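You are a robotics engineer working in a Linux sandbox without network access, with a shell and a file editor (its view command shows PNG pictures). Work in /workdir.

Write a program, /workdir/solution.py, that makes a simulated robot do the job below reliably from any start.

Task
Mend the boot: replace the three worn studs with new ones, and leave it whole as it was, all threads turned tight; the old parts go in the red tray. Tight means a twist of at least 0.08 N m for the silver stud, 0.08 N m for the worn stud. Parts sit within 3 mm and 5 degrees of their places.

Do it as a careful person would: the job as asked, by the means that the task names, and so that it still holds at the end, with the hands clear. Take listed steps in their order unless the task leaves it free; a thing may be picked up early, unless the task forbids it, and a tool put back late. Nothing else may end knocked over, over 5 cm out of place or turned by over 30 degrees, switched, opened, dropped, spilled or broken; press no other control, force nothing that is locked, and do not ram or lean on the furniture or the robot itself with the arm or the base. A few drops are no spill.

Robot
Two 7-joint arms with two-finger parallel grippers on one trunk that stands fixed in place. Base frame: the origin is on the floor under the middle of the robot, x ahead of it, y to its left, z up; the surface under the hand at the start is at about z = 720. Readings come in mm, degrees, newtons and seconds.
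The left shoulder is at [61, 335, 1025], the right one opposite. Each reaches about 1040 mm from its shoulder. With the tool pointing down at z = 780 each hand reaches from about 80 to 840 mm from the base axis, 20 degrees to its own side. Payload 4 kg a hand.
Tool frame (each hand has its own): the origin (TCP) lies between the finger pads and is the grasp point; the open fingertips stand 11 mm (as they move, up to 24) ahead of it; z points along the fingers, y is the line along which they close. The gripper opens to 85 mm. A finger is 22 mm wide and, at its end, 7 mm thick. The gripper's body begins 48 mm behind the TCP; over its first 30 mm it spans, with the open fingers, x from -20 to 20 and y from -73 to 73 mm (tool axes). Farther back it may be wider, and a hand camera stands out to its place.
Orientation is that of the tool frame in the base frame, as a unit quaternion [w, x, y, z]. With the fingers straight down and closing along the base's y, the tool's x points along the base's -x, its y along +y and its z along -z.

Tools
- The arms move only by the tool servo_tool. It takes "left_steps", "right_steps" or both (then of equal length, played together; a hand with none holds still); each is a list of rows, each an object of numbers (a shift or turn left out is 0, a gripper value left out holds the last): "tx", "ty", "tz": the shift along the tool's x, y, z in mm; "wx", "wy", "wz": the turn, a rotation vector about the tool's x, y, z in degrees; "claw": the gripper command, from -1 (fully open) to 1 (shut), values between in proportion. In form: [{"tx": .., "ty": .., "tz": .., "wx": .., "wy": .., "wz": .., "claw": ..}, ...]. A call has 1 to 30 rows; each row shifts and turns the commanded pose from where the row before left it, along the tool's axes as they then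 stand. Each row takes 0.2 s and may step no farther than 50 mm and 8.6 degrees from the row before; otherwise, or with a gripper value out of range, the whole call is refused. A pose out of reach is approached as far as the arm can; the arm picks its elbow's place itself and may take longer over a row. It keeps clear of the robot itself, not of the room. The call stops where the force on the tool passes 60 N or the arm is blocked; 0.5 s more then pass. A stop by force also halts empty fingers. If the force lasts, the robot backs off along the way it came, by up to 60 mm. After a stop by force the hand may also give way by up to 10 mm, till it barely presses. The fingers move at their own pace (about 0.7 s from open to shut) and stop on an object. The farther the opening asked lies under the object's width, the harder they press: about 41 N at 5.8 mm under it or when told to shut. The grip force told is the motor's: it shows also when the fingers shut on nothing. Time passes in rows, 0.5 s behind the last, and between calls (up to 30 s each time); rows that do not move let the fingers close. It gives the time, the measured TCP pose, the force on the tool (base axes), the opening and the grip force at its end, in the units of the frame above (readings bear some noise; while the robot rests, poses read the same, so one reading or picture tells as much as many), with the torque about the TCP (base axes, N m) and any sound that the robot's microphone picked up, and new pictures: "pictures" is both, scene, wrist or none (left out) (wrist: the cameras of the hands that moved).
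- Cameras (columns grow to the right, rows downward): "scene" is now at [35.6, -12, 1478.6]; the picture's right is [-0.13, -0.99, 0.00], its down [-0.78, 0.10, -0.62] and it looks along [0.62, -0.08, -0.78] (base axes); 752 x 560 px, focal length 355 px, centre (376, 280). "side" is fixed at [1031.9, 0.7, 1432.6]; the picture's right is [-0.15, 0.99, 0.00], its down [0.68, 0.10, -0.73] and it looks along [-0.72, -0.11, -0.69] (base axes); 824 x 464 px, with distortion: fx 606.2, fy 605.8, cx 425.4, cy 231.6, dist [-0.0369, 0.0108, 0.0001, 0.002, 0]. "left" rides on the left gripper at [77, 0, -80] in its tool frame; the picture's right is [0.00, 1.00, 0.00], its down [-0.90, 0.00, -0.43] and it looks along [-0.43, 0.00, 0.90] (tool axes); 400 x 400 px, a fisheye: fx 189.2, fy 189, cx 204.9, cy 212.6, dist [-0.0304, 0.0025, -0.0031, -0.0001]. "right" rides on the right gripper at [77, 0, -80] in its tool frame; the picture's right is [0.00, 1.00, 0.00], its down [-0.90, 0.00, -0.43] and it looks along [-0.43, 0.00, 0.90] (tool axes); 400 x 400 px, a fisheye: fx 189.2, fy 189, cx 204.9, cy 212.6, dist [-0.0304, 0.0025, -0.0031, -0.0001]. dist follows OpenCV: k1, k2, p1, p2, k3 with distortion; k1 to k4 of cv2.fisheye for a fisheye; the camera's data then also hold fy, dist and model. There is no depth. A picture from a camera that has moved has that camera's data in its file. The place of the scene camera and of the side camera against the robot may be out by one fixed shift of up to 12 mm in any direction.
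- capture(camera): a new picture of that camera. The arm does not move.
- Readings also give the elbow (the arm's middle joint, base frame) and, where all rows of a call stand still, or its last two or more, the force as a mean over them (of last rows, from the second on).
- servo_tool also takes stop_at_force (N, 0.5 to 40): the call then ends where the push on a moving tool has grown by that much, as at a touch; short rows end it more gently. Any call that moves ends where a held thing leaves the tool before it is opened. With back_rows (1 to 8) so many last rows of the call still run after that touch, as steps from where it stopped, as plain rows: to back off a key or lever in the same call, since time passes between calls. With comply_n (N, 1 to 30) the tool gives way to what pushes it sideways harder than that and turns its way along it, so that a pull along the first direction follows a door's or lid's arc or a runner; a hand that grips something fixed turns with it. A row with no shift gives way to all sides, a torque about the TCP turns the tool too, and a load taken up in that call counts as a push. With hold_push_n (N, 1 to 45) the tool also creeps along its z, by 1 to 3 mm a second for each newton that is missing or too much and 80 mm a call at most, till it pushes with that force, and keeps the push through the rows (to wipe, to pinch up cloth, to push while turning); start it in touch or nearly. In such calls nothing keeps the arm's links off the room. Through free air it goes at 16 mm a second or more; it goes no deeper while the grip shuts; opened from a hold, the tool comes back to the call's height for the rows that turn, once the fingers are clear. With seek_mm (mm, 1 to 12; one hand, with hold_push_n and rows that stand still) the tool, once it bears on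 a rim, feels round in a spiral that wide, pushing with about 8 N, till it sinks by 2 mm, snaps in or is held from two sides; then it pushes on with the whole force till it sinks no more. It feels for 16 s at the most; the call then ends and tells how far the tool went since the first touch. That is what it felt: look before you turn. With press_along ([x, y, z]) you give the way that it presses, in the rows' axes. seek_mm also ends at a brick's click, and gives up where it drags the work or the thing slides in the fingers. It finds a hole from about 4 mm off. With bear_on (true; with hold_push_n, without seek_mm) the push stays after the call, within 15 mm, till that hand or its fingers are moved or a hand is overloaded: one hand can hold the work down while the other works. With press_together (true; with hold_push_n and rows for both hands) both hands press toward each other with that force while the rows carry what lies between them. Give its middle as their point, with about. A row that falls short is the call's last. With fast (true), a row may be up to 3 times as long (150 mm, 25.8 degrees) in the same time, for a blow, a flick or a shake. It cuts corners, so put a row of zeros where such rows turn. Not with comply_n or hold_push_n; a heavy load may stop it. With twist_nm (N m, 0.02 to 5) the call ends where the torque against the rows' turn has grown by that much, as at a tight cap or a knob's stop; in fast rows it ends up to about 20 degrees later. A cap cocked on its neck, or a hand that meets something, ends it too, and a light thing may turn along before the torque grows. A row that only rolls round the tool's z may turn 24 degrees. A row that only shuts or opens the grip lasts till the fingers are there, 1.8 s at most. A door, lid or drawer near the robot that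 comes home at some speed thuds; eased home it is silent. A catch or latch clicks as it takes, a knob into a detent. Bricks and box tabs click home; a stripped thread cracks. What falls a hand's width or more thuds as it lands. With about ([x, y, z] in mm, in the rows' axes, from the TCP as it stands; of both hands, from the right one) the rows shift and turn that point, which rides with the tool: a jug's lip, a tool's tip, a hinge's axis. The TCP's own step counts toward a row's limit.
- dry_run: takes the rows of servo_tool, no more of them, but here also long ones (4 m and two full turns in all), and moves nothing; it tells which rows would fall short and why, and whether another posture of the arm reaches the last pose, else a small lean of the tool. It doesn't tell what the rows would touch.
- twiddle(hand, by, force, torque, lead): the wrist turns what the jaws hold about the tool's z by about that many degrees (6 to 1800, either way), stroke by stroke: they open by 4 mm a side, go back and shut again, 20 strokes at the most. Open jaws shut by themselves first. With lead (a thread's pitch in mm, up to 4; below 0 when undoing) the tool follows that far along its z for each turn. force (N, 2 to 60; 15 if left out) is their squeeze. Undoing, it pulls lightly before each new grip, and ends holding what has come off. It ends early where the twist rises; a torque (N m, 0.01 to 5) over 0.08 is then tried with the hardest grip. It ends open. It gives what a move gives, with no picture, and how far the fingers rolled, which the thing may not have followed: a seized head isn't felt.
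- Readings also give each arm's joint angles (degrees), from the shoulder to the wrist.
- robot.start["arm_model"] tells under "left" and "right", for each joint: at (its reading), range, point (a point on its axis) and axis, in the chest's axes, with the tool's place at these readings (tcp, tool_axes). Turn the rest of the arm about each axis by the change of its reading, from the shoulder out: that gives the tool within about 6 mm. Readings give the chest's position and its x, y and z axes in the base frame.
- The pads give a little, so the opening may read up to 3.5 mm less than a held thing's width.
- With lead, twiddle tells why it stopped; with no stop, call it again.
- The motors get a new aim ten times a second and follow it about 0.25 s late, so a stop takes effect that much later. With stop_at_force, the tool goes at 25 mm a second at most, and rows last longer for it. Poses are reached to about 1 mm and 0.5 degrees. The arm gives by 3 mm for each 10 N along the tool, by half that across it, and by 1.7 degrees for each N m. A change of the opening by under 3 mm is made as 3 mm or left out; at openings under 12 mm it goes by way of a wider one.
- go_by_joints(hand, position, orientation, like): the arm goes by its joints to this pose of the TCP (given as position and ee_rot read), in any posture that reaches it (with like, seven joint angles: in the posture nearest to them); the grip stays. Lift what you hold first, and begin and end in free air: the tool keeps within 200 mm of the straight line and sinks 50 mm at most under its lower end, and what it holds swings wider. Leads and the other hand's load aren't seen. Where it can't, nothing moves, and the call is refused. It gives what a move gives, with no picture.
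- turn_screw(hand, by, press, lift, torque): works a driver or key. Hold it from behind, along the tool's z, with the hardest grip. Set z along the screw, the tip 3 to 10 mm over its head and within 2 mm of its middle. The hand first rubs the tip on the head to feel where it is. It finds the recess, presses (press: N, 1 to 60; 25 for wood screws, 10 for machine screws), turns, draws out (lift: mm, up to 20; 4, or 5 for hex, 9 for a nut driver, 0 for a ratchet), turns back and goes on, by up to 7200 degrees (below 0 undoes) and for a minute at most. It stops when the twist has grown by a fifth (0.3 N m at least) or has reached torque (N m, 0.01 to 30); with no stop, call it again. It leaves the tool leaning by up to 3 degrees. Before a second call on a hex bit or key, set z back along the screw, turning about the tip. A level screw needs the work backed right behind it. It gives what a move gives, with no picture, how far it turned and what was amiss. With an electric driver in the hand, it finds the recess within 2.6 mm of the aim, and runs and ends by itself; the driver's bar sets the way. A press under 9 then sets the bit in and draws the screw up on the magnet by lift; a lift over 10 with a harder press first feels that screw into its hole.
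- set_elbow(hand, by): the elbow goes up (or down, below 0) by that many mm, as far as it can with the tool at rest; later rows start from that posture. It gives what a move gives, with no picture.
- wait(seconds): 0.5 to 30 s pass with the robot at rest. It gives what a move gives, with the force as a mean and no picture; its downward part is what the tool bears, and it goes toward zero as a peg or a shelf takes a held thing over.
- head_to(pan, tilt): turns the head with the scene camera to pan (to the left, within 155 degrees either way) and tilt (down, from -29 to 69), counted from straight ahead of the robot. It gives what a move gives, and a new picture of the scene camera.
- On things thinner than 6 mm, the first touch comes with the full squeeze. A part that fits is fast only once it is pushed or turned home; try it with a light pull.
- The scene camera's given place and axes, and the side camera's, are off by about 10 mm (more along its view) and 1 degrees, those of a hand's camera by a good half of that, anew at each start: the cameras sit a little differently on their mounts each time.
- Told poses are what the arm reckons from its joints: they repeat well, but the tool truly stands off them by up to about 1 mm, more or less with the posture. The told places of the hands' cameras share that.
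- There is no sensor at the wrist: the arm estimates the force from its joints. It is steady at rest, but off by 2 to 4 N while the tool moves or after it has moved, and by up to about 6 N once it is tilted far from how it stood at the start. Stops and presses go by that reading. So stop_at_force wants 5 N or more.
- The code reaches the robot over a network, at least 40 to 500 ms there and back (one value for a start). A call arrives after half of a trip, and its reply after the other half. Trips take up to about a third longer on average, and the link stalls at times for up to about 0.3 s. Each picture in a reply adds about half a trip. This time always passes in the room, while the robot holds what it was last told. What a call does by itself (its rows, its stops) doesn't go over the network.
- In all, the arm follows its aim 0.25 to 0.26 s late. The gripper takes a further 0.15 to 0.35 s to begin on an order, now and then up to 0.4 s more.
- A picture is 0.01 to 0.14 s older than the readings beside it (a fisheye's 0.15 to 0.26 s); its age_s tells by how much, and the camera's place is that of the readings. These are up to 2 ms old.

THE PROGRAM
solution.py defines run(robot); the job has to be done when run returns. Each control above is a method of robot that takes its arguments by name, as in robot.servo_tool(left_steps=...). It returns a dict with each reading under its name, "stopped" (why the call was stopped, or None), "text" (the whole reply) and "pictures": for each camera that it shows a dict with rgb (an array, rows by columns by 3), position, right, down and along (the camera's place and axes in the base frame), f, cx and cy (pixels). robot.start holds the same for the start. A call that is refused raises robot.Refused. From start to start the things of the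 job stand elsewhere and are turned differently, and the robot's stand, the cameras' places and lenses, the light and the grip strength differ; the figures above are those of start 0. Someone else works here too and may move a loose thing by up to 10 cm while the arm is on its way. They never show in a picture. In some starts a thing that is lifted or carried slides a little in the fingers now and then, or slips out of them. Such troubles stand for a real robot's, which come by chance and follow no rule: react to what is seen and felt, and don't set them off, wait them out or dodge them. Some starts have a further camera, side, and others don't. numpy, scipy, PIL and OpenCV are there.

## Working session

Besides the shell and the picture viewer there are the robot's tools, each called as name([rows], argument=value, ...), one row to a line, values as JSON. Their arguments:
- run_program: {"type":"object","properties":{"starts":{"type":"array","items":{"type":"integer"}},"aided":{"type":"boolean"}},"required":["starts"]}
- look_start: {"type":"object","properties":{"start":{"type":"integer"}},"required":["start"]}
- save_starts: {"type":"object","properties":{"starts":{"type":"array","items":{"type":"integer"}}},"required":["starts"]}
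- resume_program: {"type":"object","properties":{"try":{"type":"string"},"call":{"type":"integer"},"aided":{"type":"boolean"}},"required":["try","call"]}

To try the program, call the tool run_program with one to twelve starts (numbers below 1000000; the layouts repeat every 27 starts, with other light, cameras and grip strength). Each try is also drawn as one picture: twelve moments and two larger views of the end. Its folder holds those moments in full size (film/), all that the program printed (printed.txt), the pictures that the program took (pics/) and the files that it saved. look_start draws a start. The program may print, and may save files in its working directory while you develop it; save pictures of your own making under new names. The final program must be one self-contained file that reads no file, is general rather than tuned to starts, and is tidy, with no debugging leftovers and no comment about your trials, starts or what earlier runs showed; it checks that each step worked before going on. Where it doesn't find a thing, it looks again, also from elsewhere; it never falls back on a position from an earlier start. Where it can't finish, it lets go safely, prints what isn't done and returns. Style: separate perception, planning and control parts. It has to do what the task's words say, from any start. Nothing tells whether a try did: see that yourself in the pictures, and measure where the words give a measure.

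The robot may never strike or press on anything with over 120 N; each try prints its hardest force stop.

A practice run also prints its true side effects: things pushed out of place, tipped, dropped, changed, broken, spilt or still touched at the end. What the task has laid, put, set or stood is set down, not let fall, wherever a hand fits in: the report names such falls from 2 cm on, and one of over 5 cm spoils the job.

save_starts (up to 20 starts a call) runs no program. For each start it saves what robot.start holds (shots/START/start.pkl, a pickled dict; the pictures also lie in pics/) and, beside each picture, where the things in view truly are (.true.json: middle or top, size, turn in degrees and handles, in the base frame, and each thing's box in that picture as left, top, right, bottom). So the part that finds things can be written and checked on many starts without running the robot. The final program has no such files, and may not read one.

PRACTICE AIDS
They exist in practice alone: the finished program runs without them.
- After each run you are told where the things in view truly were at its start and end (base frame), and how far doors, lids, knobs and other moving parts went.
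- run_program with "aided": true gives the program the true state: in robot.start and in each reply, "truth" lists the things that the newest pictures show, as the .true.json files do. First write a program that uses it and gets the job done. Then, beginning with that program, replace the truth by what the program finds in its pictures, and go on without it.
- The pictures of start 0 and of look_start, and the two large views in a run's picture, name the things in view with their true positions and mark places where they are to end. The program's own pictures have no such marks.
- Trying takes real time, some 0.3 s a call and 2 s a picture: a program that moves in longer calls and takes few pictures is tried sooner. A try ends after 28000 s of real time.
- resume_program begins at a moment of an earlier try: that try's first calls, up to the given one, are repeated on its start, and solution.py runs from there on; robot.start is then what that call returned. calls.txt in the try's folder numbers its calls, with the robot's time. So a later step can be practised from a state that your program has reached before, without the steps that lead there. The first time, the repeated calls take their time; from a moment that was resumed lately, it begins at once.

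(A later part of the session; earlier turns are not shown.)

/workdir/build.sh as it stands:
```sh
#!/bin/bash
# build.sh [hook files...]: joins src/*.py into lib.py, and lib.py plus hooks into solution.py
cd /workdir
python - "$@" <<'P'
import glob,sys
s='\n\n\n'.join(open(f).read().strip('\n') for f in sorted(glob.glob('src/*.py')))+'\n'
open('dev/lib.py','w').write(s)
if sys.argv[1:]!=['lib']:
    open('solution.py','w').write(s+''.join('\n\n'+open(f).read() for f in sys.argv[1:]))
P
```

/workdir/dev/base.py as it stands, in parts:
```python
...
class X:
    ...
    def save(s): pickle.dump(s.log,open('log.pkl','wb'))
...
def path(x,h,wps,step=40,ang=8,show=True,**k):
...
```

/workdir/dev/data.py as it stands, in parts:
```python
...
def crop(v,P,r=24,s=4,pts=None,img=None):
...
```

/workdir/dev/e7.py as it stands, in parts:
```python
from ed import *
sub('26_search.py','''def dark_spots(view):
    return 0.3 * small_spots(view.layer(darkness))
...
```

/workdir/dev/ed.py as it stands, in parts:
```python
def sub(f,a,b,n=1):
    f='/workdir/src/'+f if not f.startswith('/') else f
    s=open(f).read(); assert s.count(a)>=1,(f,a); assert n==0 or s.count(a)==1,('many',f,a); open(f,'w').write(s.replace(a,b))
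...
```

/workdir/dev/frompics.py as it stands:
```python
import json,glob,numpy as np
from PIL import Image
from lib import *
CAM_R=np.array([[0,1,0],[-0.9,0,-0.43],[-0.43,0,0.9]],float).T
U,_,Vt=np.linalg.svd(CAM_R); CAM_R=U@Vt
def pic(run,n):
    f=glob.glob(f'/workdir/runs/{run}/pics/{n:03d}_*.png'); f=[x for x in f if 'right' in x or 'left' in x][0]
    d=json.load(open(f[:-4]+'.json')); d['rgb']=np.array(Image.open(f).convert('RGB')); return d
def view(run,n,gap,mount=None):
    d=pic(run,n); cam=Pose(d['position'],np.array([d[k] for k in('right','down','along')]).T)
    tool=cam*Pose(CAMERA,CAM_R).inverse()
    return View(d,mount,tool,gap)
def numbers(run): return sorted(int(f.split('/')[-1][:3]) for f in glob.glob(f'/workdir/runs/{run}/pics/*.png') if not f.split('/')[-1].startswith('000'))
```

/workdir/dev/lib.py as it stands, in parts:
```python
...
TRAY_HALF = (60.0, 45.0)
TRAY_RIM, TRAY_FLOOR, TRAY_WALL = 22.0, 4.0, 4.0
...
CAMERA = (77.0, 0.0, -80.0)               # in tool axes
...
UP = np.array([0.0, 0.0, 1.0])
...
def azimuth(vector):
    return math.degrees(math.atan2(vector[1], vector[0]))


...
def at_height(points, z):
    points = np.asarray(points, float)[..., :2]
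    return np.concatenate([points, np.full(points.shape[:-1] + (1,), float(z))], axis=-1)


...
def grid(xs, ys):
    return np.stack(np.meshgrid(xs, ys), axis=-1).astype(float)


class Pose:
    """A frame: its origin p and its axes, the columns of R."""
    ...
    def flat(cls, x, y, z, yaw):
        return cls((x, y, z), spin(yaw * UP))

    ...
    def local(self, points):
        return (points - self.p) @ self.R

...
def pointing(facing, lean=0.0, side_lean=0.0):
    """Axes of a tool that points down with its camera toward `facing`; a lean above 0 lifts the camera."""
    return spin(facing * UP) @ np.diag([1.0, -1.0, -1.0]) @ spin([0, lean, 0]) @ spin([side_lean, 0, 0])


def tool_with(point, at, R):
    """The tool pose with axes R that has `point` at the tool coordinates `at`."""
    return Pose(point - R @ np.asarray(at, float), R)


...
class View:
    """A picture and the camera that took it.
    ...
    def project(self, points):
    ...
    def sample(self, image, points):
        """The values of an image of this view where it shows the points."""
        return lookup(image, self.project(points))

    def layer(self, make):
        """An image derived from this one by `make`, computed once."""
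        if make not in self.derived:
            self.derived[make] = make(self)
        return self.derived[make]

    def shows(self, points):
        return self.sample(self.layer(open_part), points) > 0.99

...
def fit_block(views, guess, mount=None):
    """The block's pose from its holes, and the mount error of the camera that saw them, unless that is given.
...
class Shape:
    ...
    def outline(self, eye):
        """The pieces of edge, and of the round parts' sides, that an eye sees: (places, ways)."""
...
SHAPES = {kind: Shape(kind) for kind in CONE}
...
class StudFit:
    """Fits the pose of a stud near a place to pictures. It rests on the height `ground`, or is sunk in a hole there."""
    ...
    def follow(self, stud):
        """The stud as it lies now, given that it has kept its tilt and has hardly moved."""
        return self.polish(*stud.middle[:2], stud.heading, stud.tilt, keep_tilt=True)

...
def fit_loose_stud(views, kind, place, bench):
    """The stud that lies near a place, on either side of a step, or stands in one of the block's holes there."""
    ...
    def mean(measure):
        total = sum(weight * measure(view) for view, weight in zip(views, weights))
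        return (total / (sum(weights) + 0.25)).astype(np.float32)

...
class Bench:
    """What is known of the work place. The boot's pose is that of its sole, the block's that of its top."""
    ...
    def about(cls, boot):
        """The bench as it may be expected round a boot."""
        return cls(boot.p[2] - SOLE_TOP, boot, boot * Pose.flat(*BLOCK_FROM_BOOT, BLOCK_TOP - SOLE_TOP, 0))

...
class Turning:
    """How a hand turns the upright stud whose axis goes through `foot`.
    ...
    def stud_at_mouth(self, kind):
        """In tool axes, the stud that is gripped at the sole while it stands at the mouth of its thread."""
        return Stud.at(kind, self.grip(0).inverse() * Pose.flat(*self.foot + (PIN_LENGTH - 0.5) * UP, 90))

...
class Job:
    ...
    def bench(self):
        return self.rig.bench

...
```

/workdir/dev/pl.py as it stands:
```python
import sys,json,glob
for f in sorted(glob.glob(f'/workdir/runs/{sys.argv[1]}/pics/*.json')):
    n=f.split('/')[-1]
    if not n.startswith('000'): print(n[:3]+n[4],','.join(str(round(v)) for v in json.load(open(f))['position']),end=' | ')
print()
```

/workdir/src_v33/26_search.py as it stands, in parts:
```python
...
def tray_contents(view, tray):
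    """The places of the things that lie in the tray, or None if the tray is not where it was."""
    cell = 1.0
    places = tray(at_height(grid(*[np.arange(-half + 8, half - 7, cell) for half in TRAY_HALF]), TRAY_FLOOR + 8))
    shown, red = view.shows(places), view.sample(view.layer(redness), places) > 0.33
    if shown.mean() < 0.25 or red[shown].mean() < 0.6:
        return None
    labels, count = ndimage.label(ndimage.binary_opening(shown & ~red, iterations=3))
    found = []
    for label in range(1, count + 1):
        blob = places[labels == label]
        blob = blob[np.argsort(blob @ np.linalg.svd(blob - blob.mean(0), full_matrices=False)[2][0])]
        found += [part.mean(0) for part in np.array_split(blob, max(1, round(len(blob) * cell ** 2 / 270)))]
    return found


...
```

View /workdir/m1.png

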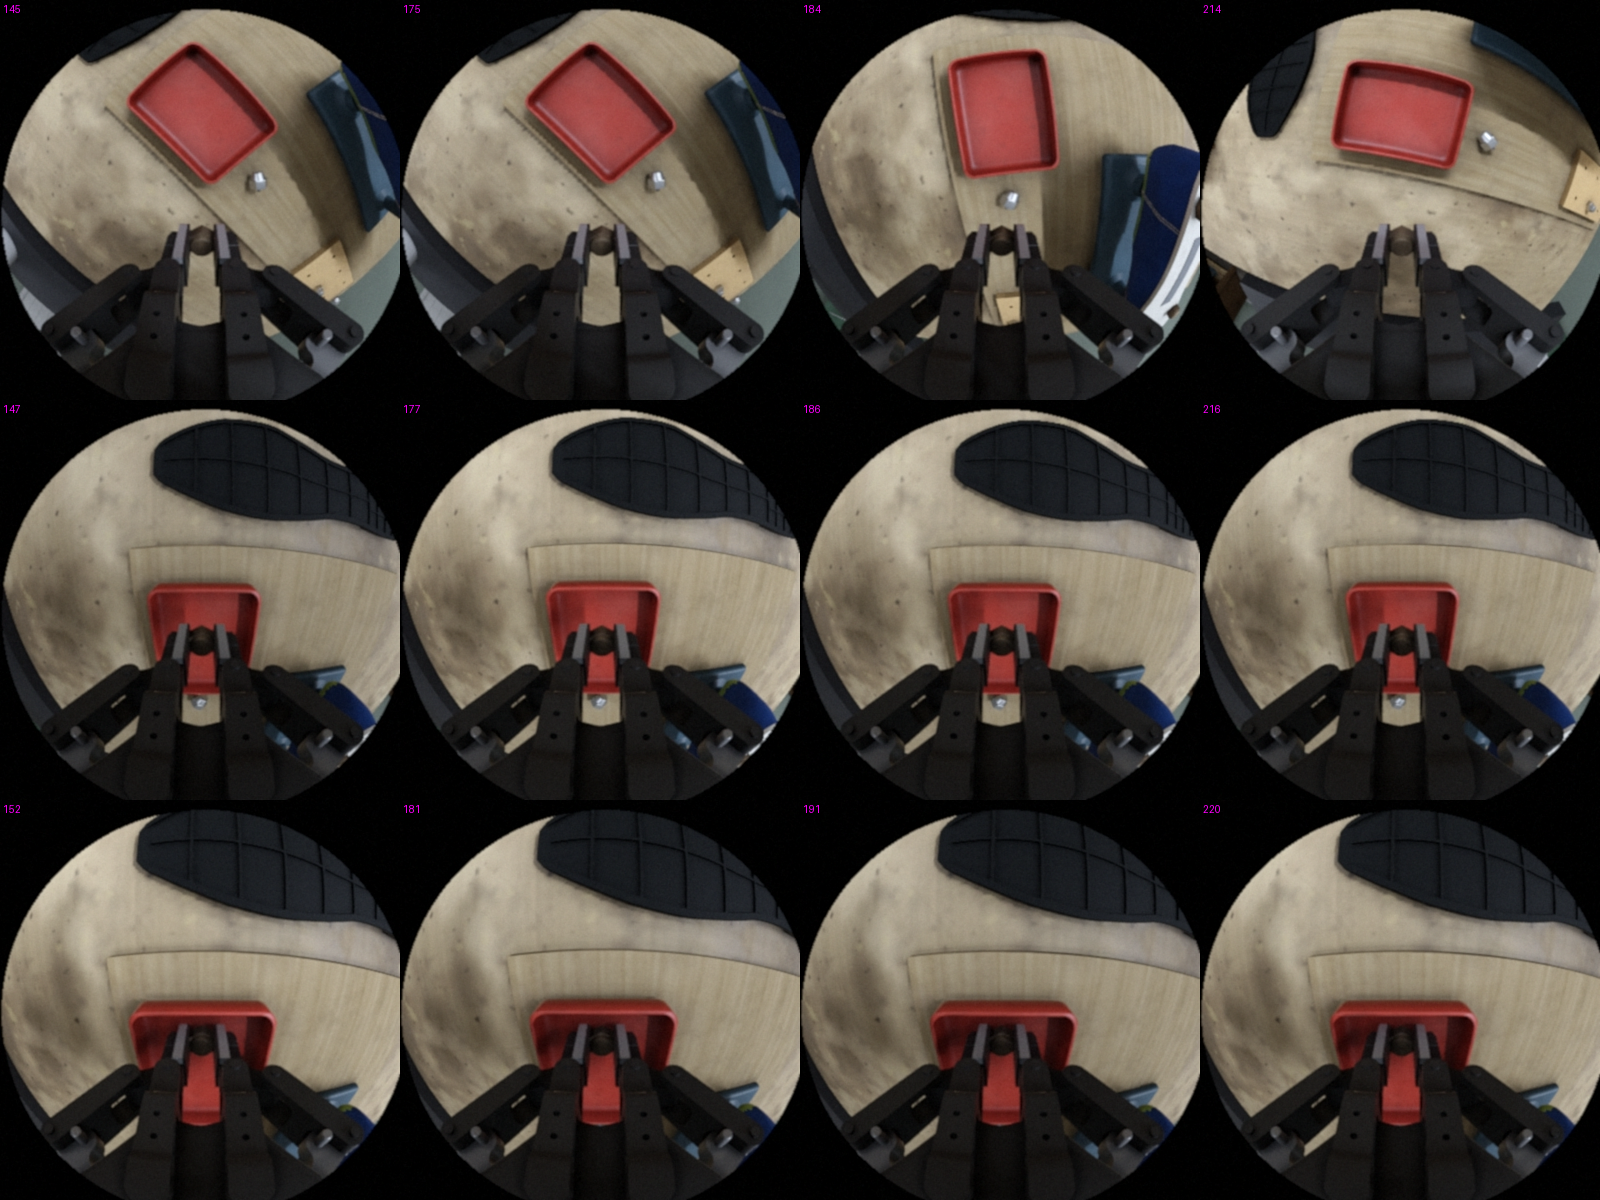

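```bash
cd /workdir/dev && cat > t176.py <<'E'
from frompics import *
tray = Pose.flat(515, 155, 729, -90)
def vals(view, tray):
    places = tray(at_height(grid(*[np.arange(-half + 8, half - 7, 1.0) for half in TRAY_HALF]), TRAY_FLOOR + 8))
    shown, red = view.shows(places), view.sample(view.layer(redness), places) > 0.33
    return round(shown.mean(), 2), round(red[shown].mean(), 2)
for n in (145,147,152,181,191,220,363,367,528,532):
    print(n, vals(view('033_start176', n, 17), tray))
E
python t176.py; cat t_ct.py
```

```text
145 (np.float64(1.0), np.float64(1.0))
147 (np.float64(0.45), np.float64(0.85))
152 (np.float64(0.3), np.float64(0.91))
181 (np.float64(0.31), np.float64(0.91))
191 (np.float64(0.3), np.float64(0.91))
220 (np.float64(0.3), np.float64(0.91))
363 (np.float64(0.94), np.float64(0.93))
367 (np.float64(0.79), np.float64(0.93))
528 (np.float64(0.68), np.float64(0.86))
532 (np.float64(0.53), np.float64(0.84))
from d20 import *
L,bench,white=run20('/workdir/runs/022_start105')
E=[e for e in L if e['tag']=='check_tray']
ims=[];lab=[]
tray=Pose.flat(723.4,-542.4,728.9,23)
for e in E[:4]:
    v=e['view']
    places = tray(at_height(grid(*[np.arange(-half + 8, half - 7, 1.0) for half in TRAY_HALF]), TRAY_FLOOR + 8))
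    shown, red = v.shows(places), v.sample(v.layer(redness), places)
    im=v.rgb.copy()
    for q in v.project(places[::6,::6][shown[::6,::6]]).round().astype(int): im[q[1],q[0]]=(0,255,0)
    ims.append(im); lab.append('%.2f %.2f med %.2f'%(shown.mean(),(red[shown]>0.25).mean(),np.median(red[shown])))
sheet(ims,4,labels=lab)
```

```bash
cd /workdir/dev && cat > t176b.py <<'E'
from frompics import *
tray = Pose.flat(515, 155, 729, 0)
d = pic('033_start176', 152)
held = Turning(np.zeros(3), 0, 0).stud_at_mouth('worn')
res = []
for x, y in itertools.product((0, 17, 34), (0, 9, 18)):
    for turn, lean in itertools.product(range(0, 360, 30), (0, 15, 30)):
        pose = tool_with(tray((x, y, 13)), held.middle, pointing(turn, lean))
        cam = pose * Pose(CAMERA, CAM_R)
        v = View(dict(d, position=cam.p, right=cam.R[:, 0], down=cam.R[:, 1], along=cam.R[:, 2]), None, pose, 17)
        places = tray(at_height(grid(*[np.arange(-half + 8, half - 7, 1.0) for half in TRAY_HALF]), TRAY_FLOOR + 8))
        res.append((round(float(v.shows(places).mean()), 2), x, y, turn, lean))
print(sorted(res)[:20])
E
python t176b.py
```

```text
[(0.17, 34, 18, 30, 30), (0.18, 34, 18, 60, 30), (0.19, 34, 9, 30, 30), (0.2, 34, 18, 30, 15), (0.21, 34, 0, 0, 30), (0.22, 34, 9, 0, 30), (0.22, 34, 9, 30, 15), (0.22, 34, 18, 60, 15), (0.24, 34, 0, 30, 30), (0.24, 34, 0, 330, 30), (0.24, 34, 18, 60, 0), (0.25, 34, 0, 0, 15), (0.25, 34, 9, 0, 15), (0.25, 34, 18, 0, 30), (0.26, 17, 18, 60, 30), (0.27, 34, 0, 30, 15), (0.27, 34, 0, 330, 15), (0.28, 34, 18, 0, 15), (0.28, 34, 18, 30, 0), (0.29, 17, 18, 60, 15)]
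```

```bash
cd /workdir && python - <<'E'
import sys; sys.path.insert(0,'dev')
from ed import *
sub('26_search.py',"shown.mean() < 0.25 or","shown.mean() < 0.05 or")
E
for s in 172 174 179; do python dev/pl.py 033_start$s; echo; done
```

```text
008r 633,-34,1079 | 011r 611,-41,1080 | 013r 759,139,1029 | 015r 756,-55,1030 | 018r 730,-246,1030 | 020r 481,-259,1030 | 022r 484,-61,1029 | 025r 489,131,1030 | 028r 394,120,1029 | 030r 391,-134,1030 | 033r 474,-131,906 | 035r 541,-118,906 | 038r 563,-181,906 | 040r 507,-215,906 | 049r 549,-102,877 | 051r 576,-27,877 | 054r 481,4,878 | 057r 569,12,864 | 074r 526,-86,890 | 077r 558,-165,889 | 079r 485,-92,893 | 094r 610,-41,1083 | 096r 757,139,1030 | 099r 757,-54,1030 | 101r 732,-246,1030 | 103r 481,-260,1030 | 105r 484,-62,1029 | 108r 488,131,1030 | 110r 395,120,1030 | 112r 389,-134,1030 | 115r 501,-104,890 | 117r 572,-150,890 | 119r 596,-174,876 | 135r 566,-135,890 | 138r 494,-90,889 | 140r 488,-89,893 | 156r 609,-39,1083 | 158r 757,94,1032 | 160r 756,-99,1030 | 162r 731,-292,1030 | 165r 481,-305,1030 | 167r 484,-108,1030 | 169r 488,86,1030 | 171r 395,74,1030 | 173r 390,-178,1030 | 176r 589,-193,877 | 178r 624,-264,877 | 180r 546,-285,878 | 182r 641,-281,865 | 198r 552,-102,890 | 200r 535,-186,889 | 202r 483,-93,893 | 222r 509,-210,886 | 224r 528,-129,887 | 226r 677,-68,992 | 228r 655,-155,992 | 266r 505,153,916 | 268r 514,268,880 | 272r 513,268,840 | 275r 675,-68,992 | 277r 654,-155,992 | 279r 508,-211,887 | 282r 529,-129,887 | 326r 702,-28,916 | 328r 797,35,939 | 331r 703,8,895 | 335l 612,16,1079 | 337l 529,-115,906 | 339l 566,-171,906 | 341l 517,-217,905 | 343l 464,-175,905 | 347l 814,-15,880 | 359l 505,-193,890 | 361l 566,-134,890 | 364l 543,-214,876 | 377l 505,-191,893 | 379l 567,-133,892 | 383r 532,-190,893 | 401r 502,-114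,888 | 403r 534,-193,887 | 405r 734,-78,992 | 407r 697,5,992 | 440r 508,151,916 | 442r 513,200,879 | 446r 513,200,839 | 449r 696,3,992 | 451r 735,-78,992 | 453r 533,-192,886 | 455r 502,-112,886 | 501r 669,-277,877 | 503r 685,-222,877 | 505r 652,-176,877 | 507r 728,-173,864 | 518r 559,-166,889 | 520r 526,-87,889 | 522r 487,-90,893 | 541r 533,-190,887 | 543r 502,-111,887 | 547l 649,42,990 | 549l 684,127,992 | 584l 507,158,916 | 586l 513,76,879 | 590l 514,76,840 | 593l 651,42,991 | 595l 685,126,992 | 597l 540,-158,887 | 599l 477,-214,887 | 642l 612,17,1080 | 644l 753,166,1030 | 646l 758,-27,1030 | 648l 738,-220,1030 | 650l 494,-228,1030 | 652l 488,-23,1030 | 654l 479,168,1030 | 656l 395,119,1029 | 658l 390,-136,1030 | 661l 507,157,915 | 

008r 622,-60,1078 | 011r 616,-44,1079 | 013r 763,136,1030 | 015r 760,-57,1030 | 018r 733,-249,1031 | 020r 483,-261,1030 | 022r 488,-64,1029 | 025r 494,130,1030 | 028r 399,118,1029 | 030r 395,-136,1030 | 033r 478,-132,906 | 035r 543,-120,906 | 038r 567,-182,906 | 040r 509,-216,906 | 049r 574,-10,877 | 051r 591,67,878 | 054r 494,88,878 | 056r 481,66,864 | 075r 561,-168,889 | 078r 527,-90,890 | 080r 535,-193,893 | 110r 503,-115,887 | 112r 534,-194,887 | 114r 682,-141,991 | 117r 650,-57,991 | 157r 510,147,916 | 159r 517,264,879 | 164r 516,264,839 | 167r 651,-57,990 | 169r 682,-140,992 | 172r 534,-196,886 | 174r 503,-116,886 | 217r 470,-162,877 | 219r 496,-87,878 | 221r 419,-73,878 | 224r 528,-114,864 | 235r 557,-223,889 | 237r 530,-142,889 | 240r 532,-243,893 | 253r 615,-43,1080 | 255r 763,135,1030 | 257r 761,-58,1031 | 259r 733,-249,1031 | 261r 484,-262,1030 | 263r 489,-64,1030 | 265r 494,130,1031 | 267r 399,118,1030 | 269r 394,-137,1030 | 272r 476,-25,879 | 274r 546,12,879 | 276r 571,-64,878 | 278r 523,-18,894 | 290r 495,-93,891 | 292r 567,-139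,891 | 294r 488,-95,893 | 313r 543,-166,887 | 315r 472,-119,886 | 317r 664,-10,992 | 319r 745,-54,992 | 353r 513,143,916 | 355r 516,195,880 | 359r 517,196,839 | 363r 663,-9,991 | 365r 745,-53,991 | 367r 542,-166,886 | 369r 471,-118,886 | 413r 773,-262,876 | 415r 822,-200,877 | 417r 739,-174,877 | 419r 823,-179,864 | 430r 560,-170,890 | 432r 526,-92,890 | 435r 484,-99,893 | 467r 534,-197,887 | 470r 502,-117,887 | 474l 612,13,1079 | 476l 529,-116,905 | 478l 566,-172,905 | 480l 516,-218,905 | 482l 464,-177,904 | 484l 651,41,992 | 486l 686,124,992 | 520l 507,155,916 | 522l 515,79,879 | 526l 515,78,840 | 529l 650,42,991 | 531l 685,125,992 | 533l 543,-160,887 | 536l 478,-216,887 | 579l 616,17,1080 | 581l 758,165,1030 | 583l 760,-28,1030 | 585l 740,-221,1030 | 587l 496,-225,1030 | 589l 491,-21,1030 | 591l 484,169,1031 | 593l 399,119,1030 | 595l 393,-135,1031 | 597l 506,160,915 | 

008r 613,-53,1082 | 011r 612,-52,1081 | 013r 760,127,1031 | 016r 757,-66,1030 | 018r 729,-258,1030 | 021r 480,-269,1030 | 023r 486,-71,1030 | 025r 491,120,1030 | 029r 398,112,1030 | 031r 390,-141,1031 | 034r 476,-140,907 | 036r 542,-129,907 | 039r 564,-191,907 | 041r 506,-226,906 | 050r 470,-217,878 | 052r 506,-146,879 | 055r 429,-123,878 | 058r 516,-117,868 | 075r 613,-51,1079 | 077r 761,127,1031 | 079r 758,-66,1030 | 082r 730,-258,1030 | 084r 481,-271,1030 | 086r 485,-72,1029 | 089r 491,121,1029 | 091r 398,112,1029 | 094r 390,-141,1030 | 097r 360,-225,869 | 099r 443,-212,868 | 101r 441,-291,867 | 104r 490,-248,850 | 120r 566,-138,889 | 122r 494,-93,889 | 125r 487,-96,893 | 145r 542,-165,887 | 147r 471,-118,887 | 149r 618,-62,992 | 152r 694,-112,992 | 188r 514,63,916 | 190r 517,181,880 | 194r 516,182,840 | 198r 617,-62,992 | 200r 692,-112,992 | 202r 542,-166,887 | 204r 470,-118,888 | 248r 574,-265,878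 | 250r 644,-176,878 | 253r 587,-176,878 | 255r 663,-200,872 | 270r 556,-223,890 | 272r 530,-141,889 | 274r 532,-241,893 | 295r 501,-117,887 | 297r 532,-196,887 | 299r 735,-83,991 | 301r 697,-1,992 | 337r 511,66,916 | 339r 517,114,880 | 343r 517,114,840 | 347r 697,-1,992 | 349r 734,-83,993 | 351r 532,-196,887 | 353r 501,-117,887 | 396r 565,147,878 | 398r 603,123,878 | 400r 487,24,878 | 402r 499,143,844 | 417r 559,-168,888 | 419r 525,-89,887 | 421r 540,-183,893 | 440r 502,-116,887 | 442r 533,-195,887 | 446l 613,13,1080 | 448l 530,-116,906 | 450l 567,-172,906 | 452l 516,-217,906 | 454l 464,-176,906 | 456l 652,40,992 | 458l 686,124,992 | 490l 511,78,916 | 492l 520,-2,880 | 496l 519,-2,840 | 499l 652,43,992 | 502l 687,125,992 | 504l 541,-160,886 | 506l 478,-215,886 | 551l 614,8,1079 | 553l 758,156,1029 | 555l 760,-36,1030 | 557l 739,-230,1029 | 559l 495,-234,1030 | 561l 489,-30,1030 | 563l 484,162,1029 | 565l 399,114,1029 | 567l 390,-139,1029 | 569l 510,79,916 | 
```

```bash
cd /workdir && python - <<'E'
from PIL import Image, ImageDraw
import glob
rows=[(172,(74,77,79,115)),(172,(135,138,140,198)),(174,(235,237,240,272)),(179,(52,55,58,97))]
W=Image.new('RGB',(1600,1600))
for j,(s,ns) in enumerate(rows):
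  for i,n in enumerate(ns):
    m=Image.open(glob.glob(f'runs/033_start{s}/pics/{n:03d}_*.png')[0]).convert('RGB').crop((70,50,330,310)).resize((400,400),Image.LANCZOS)
    ImageDraw.Draw(m).text((3,3),f'{s}/{n}',fill=(255,0,255)); W.paste(m,(i*400,j*400))
W.save('m1.png')
E
sed -n 60,85p runs/033_start172/calls.txt | tr '\n' '|'; echo; sed -n 48,66p runs/033_start179/calls.txt | tr '\n' '|'
```

```text
60 128.7 s capture|61 133.3 s servo_tool|62 133.4 s capture|63 134.5 s servo_tool|64 135.6 s servo_tool|65 137.2 s servo_tool|66 139.8 s servo_tool|67 140.8 s servo_tool|68 142.2 s servo_tool|69 143.9 s servo_tool|70 145.9 s servo_tool|71 148.2 s servo_tool|72 154.5 s go_by_joints|73 159.5 s servo_tool|74 159.6 s capture|75 162.2 s servo_tool|76 162.3 s capture|77 164.5 s servo_tool|78 164.6 s capture|79 166.8 s servo_tool|80 166.9 s capture|81 169.6 s servo_tool|82 169.7 s capture|83 172.2 s servo_tool|84 172.3 s capture|85 174.5 s servo_tool|
48 115.0 s servo_tool|49 116.0 s servo_tool|50 117.1 s servo_tool|51 119.1 s servo_tool|52 120.4 s servo_tool|53 121.7 s servo_tool|54 123.8 s servo_tool|55 125.8 s servo_tool|56 128.2 s go_by_joints|57 132.8 s servo_tool|58 132.9 s capture|59 135.5 s servo_tool|60 135.6 s capture|61 138.1 s servo_tool|62 138.2 s capture|63 140.5 s servo_tool|64 140.7 s capture|65 143.4 s servo_tool|66 143.6 s capture|
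```

View /workdir/m1.png

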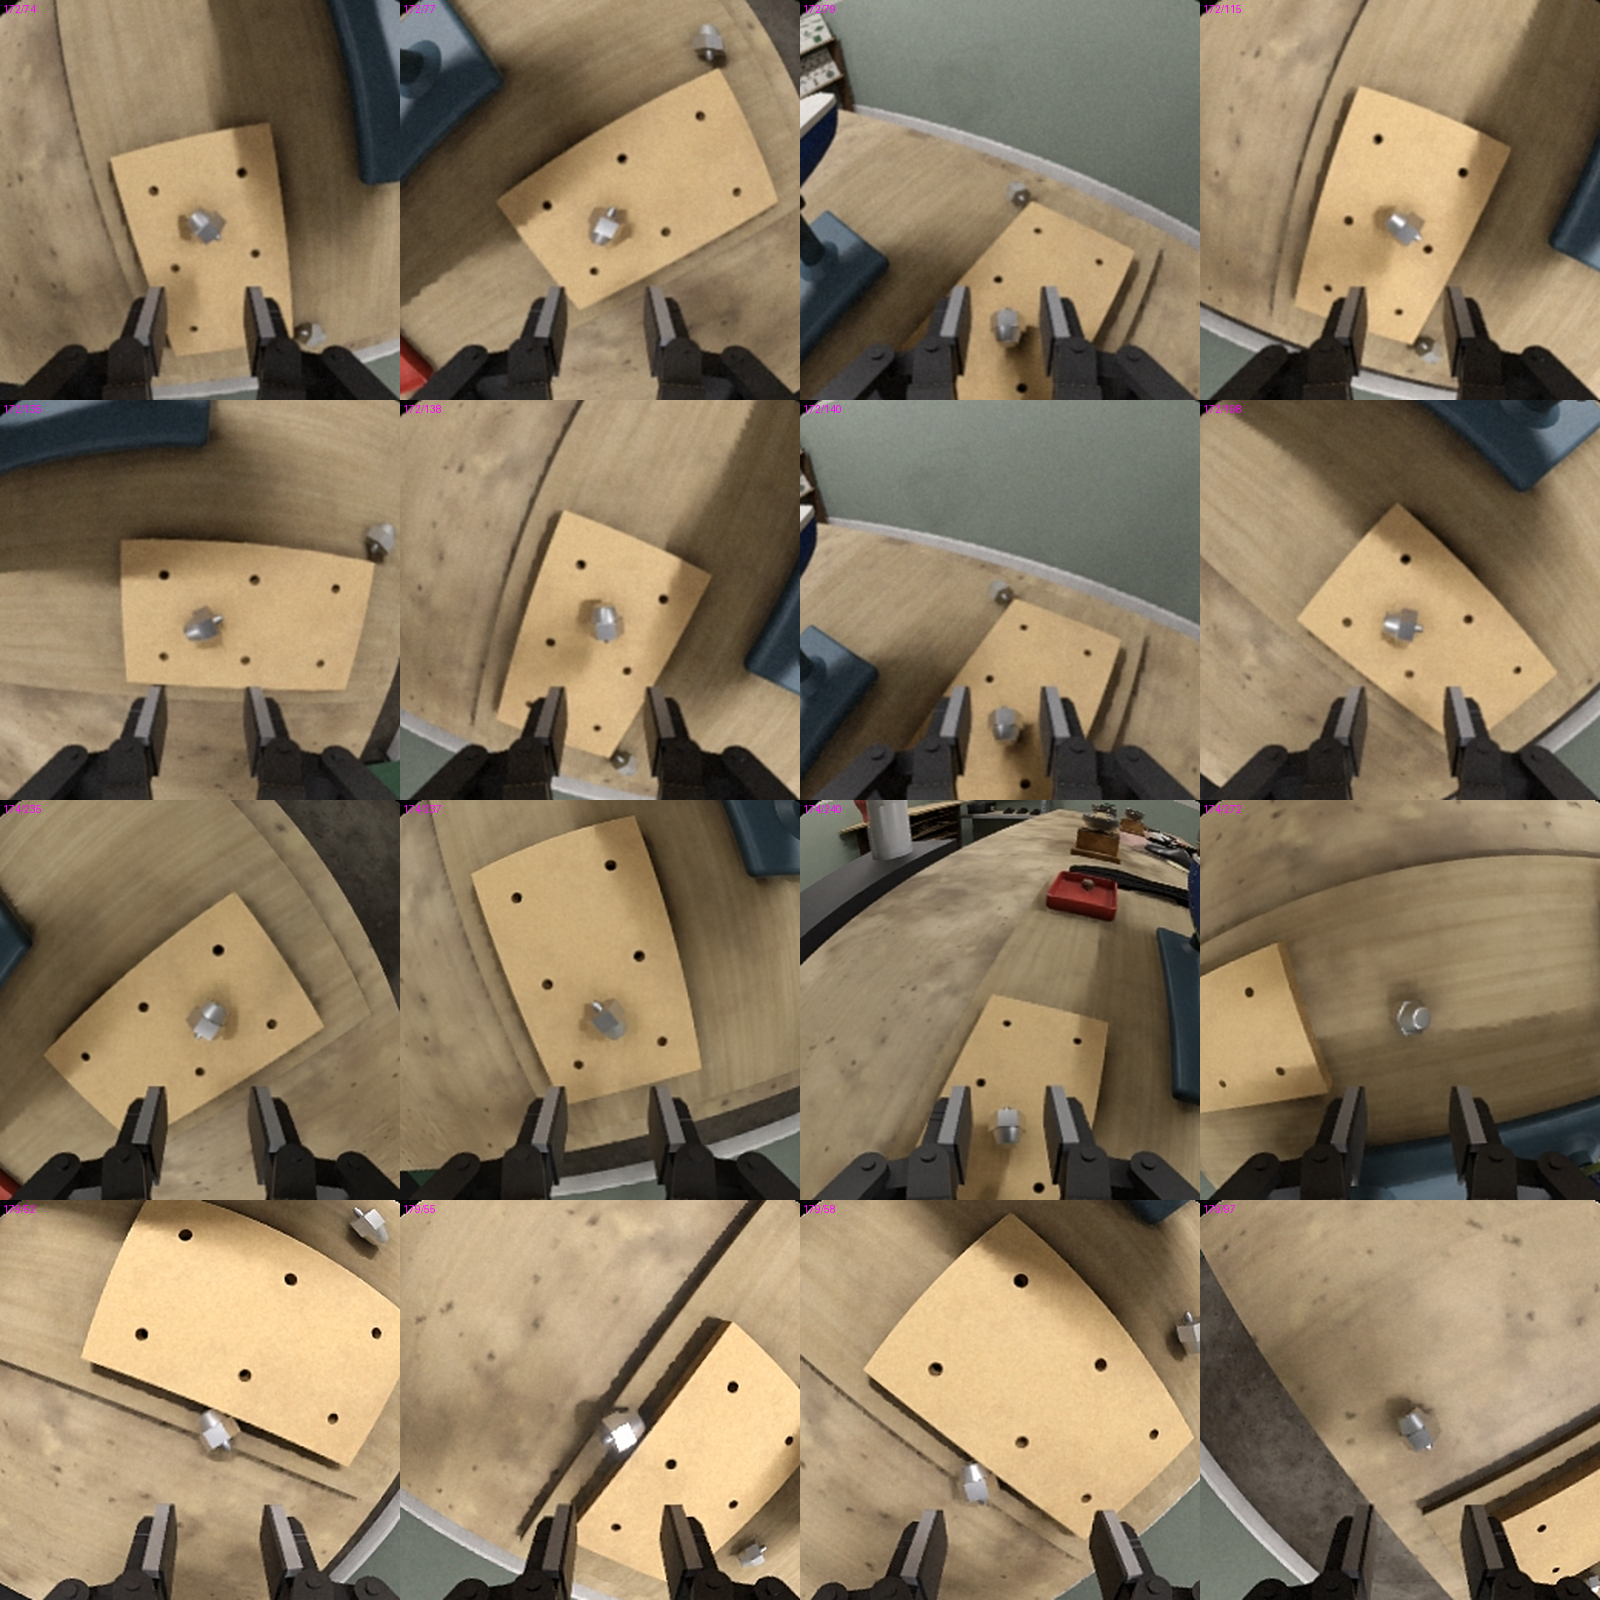

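```bash
cd /workdir && for r in 022 025 026 027 028 033; do echo "== $r"; grep -h Setback runs/${r}_start*/printed.txt | sed 's/to [0-9]* mm/to N mm/' | sort | uniq -c | sort -rn; done; grep -l "shut to" runs/02[2-8]_start*/printed.txt | xargs grep "shut to"; diff src_v28/44_skills.py src/44_skills.py; diff src_v28/50_job.py src/50_job.py
```

```text
== 022
      6 Setback: the stud is no longer where it was.
      6 Setback: the fingers shut to N mm, which is not a stud.
      2 Setback: the stud slipped out of the fingers.
      2 Setback: the new stud is not where it was seen.
      1 Setback: the tray is no longer where it was.
== 025
      5 Setback: there is no room to grip the stud in the block.
      5 Setback: the new stud is not where it was seen.
      3 Setback: the stud slipped out of the fingers.
      1 Setback: the stud is no longer where it was.
      1 Setback: the fingers shut to N mm, which is not a stud.
== 026
      2 Setback: the stud slipped out of the fingers.
      1 Setback: the new stud is not where it was seen.
      1 Setback: a stud has left its socket.
== 027
     11 Setback: the new stud is not where it was seen.
      8 Setback: the stud slipped out of the fingers.
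      2 Setback: the fingers shut to N mm, which is not a stud.
== 028
     12 Setback: the stud slipped out of the fingers.
      6 Setback: the new stud is not where it was seen.
      3 Setback: there is no room to grip the stud.
      3 Setback: a stud has left its socket.
== 033
      5 Setback: the fingers shut to N mm, which is not a stud.
      3 Setback: the tray is no longer where it was.
      3 Setback: the stud slipped out of the fingers.
      3 Setback: the new stud is not where it was seen.
      1 Setback: a stud has left its socket.
runs/022_start101/printed.txt:Setback: the fingers shut to 0 mm, which is not a stud.
runs/022_start102/printed.txt:Setback: the fingers shut to 0 mm, which is not a stud.
runs/022_start103/printed.txt:Setback: the fingers shut to 0 mm, which is not a stud.
runs/022_start104/printed.txt:Setback: the fingers shut to 0 mm, which is not a stud.
runs/022_start106/printed.txt:Setback: the fingers shut to 0 mm, which is not a stud.
runs/022_start111/printed.txt:Setback: the fingers shut to 0 mm, which is not a stud.
runs/023_start112/printed.txt:Setback: the fingers shut to 11 mm, which is not a stud.
runs/025_start130/printed.txt:Setback: the fingers shut to 0 mm, which is not a stud.
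runs/027_start149/printed.txt:Setback: the fingers shut to 0 mm, which is not a stud.
runs/027_start155/printed.txt:Setback: the fingers shut to 0 mm, which is not a stud.
12c12
<     if arm.pose.p[2] > pose.p[2] + 7:
---
>     if arm.pose.p[2] > pose.p[2] + 7 or apart(arm.pose.p, pose.p) > 4:
16a17,29
> 
> 
> @contextlib.contextmanager
> def gone_in(arm, way):
>     """Takes the hand along a way from its first pose, and back again whatever happens at the other end."""
>     try:
>         if len(way) > 1 and arm.move([*way[1:], None]):
>             raise Trouble('the hand met something on its way')
>         yield
>     finally:
>         if arm.closed and arm.load is None:
>             arm.play([max(arm.gap + 8, 25)])
>         arm.move([arm.aim.shifted(4 * UP), *way[::-1], None])
55,58c55,60
<         plans = {arm: plan_pick(arm.linkage, self.bench, stud, self.failed_grasps) for arm in self.rig.arms
<                  if arm is self.arm or arm.linkage.strain([bound_for]) < REACH + 50}
<         arm = min(plans, key=lambda arm: plans[arm][0] + 2 * (arm is not self.arm) if plans[arm] else np.inf)
<         if not plans[arm]:
---
>         rig, bench = self.rig, self.bench
>         arms = [arm for arm in rig.arms if arm is self.arm or arm.linkage.strain([bound_for]) < REACH + 50]
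>         planners = [plan_pick] + [plan_reaching_in] * (bench.into_plate(stud.middle) > -BY_THE_STAND)
>         plans = [(plan[0] + 2 * (arm is not self.arm), arm, *plan[1:]) for arm in arms for planner in planners
>                  if (plan := planner(arm.linkage, bench, stud, self.failed_grasps))]
>         if not plans:
60,61c62,63
<         _, pose, opening = plans[arm]
<         self.rig.use(arm)
---
>         _, arm, pose, opening, way = min(plans, key=lambda plan: plan[0])
>         rig.use(arm)
63,66c65,73
<         self.rig.hover(pose, 30, opening, stud.middle)
<         self.rig.still_there(stud)
<         descend(arm, pose)
<         take(arm, least=11)
---
>         rig.go(way[0], opening, stud.middle)
>         with gone_in(arm, way):
>             rig.still_there(stud)
>             descend(arm, pose)
>             take(arm, least=11)
>             self.gripped(stud)
>             if bench.on_sole(stud.middle):
>                 check_loose(arm)
>         check_held(arm)
68,70d74
<         self.gripped(stud)
<         if self.bench.on_sole(stud.middle):
<             check_loose(arm)
```

```bash
cd /workdir/dev && cat > t172.py <<'E'
from frompics import *
run = '033_start172'
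boot = Pose.flat(665, -15, 852, -90); bench = Bench.about(boot)
views = [view(run, n, 85) for n in (11,)] + [view(run, n, 36) for n in (33, 35, 38, 40)]
bench.block, mount = fit_block(views, bench.block)
print(bench.block.p, mount.round(1))
tiles = []
for ns, hov in (((74, 77), 79), ((115, 117), 119), ((135, 138), 140), ((198, 200), 202), ((518, 520), 522)):
    vs = [view(run, n, 36, mount) for n in ns]
    bench.block = fit_block(vs, bench.block, mount)[0]
    place = bench.block((-25, 0)) + 8.5 * UP
    st = fit_loose_stud(vs, 'new', place + (4, -8, 0) * np.array(ns[0] == 115), bench)
    h = view(run, hov, 32, mount)
    now = StudFit([h], 'new', st.middle, bench).follow(st)
    print(ns, st.middle.round(1), round(st.heading), round(st.tilt), round(st.score, 2), '| hover', now.middle.round(1), round(now.heading), round(now.score, 2), 'tool z az', round(azimuth(h.tool.z)))
    row = []
    for v in vs + [h]:
        px = v.project(st.middle).round().astype(int); H = 25
        im = np.pad(v.rgb, ((H,H),(H,H),(0,0)))[px[1]:px[1]+2*H, px[0]:px[0]+2*H]
        im = cv2.resize(im, None, fx=6, fy=6, interpolation=cv2.INTER_CUBIC); im2 = im.copy()
        pl, _ = SHAPES['new'].outline(st.pose.local(v.camera.p))
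        for q in (v.project(st.pose(pl)) - px + H + .5) * 6:
            cv2.circle(im2, tuple(q.round().astype(int).tolist()), 1, (255, 0, 0), -1)
        row += [im, im2]
    tiles.append(np.hstack(row))
cv2.imwrite('/workdir/m1.png', np.vstack(tiles).clip(0,255).astype(np.uint8)[..., ::-1])
E
cd .. && ./build.sh lib && cd dev && python t172.py
```

```text
[ 514.60008729 -163.40512848  741.        ] [ 0.8  2.4 -9.7  0.6  0.2 -0.1]
(74, 77) [ 514.9 -137.8  749.3] -236 93 1.22 | hover [ 514.6 -137.5  749.6] -234 1.23 tool z az -56
(115, 117) [ 520.9 -153.   749.5] -196 93 1.16 | hover [ 521.  -152.5  749.6] -198 1.21 tool z az -167
(135, 138) [ 513.9 -136.6  749.7] -242 87 1.17 | hover [ 513.7 -137.2  749.8] -240 1.26 tool z az -62
(198, 200) [ 513.7 -137.3  749.6] -238 96 1.24 | hover [ 513.5 -137.7  749.8] -236 1.22 tool z az -55
(518, 520) [ 514.6 -136.9  749.5] -239 93 1.19 | hover [ 514.1 -136.9  749.6] -238 1.21 tool z az -59
```

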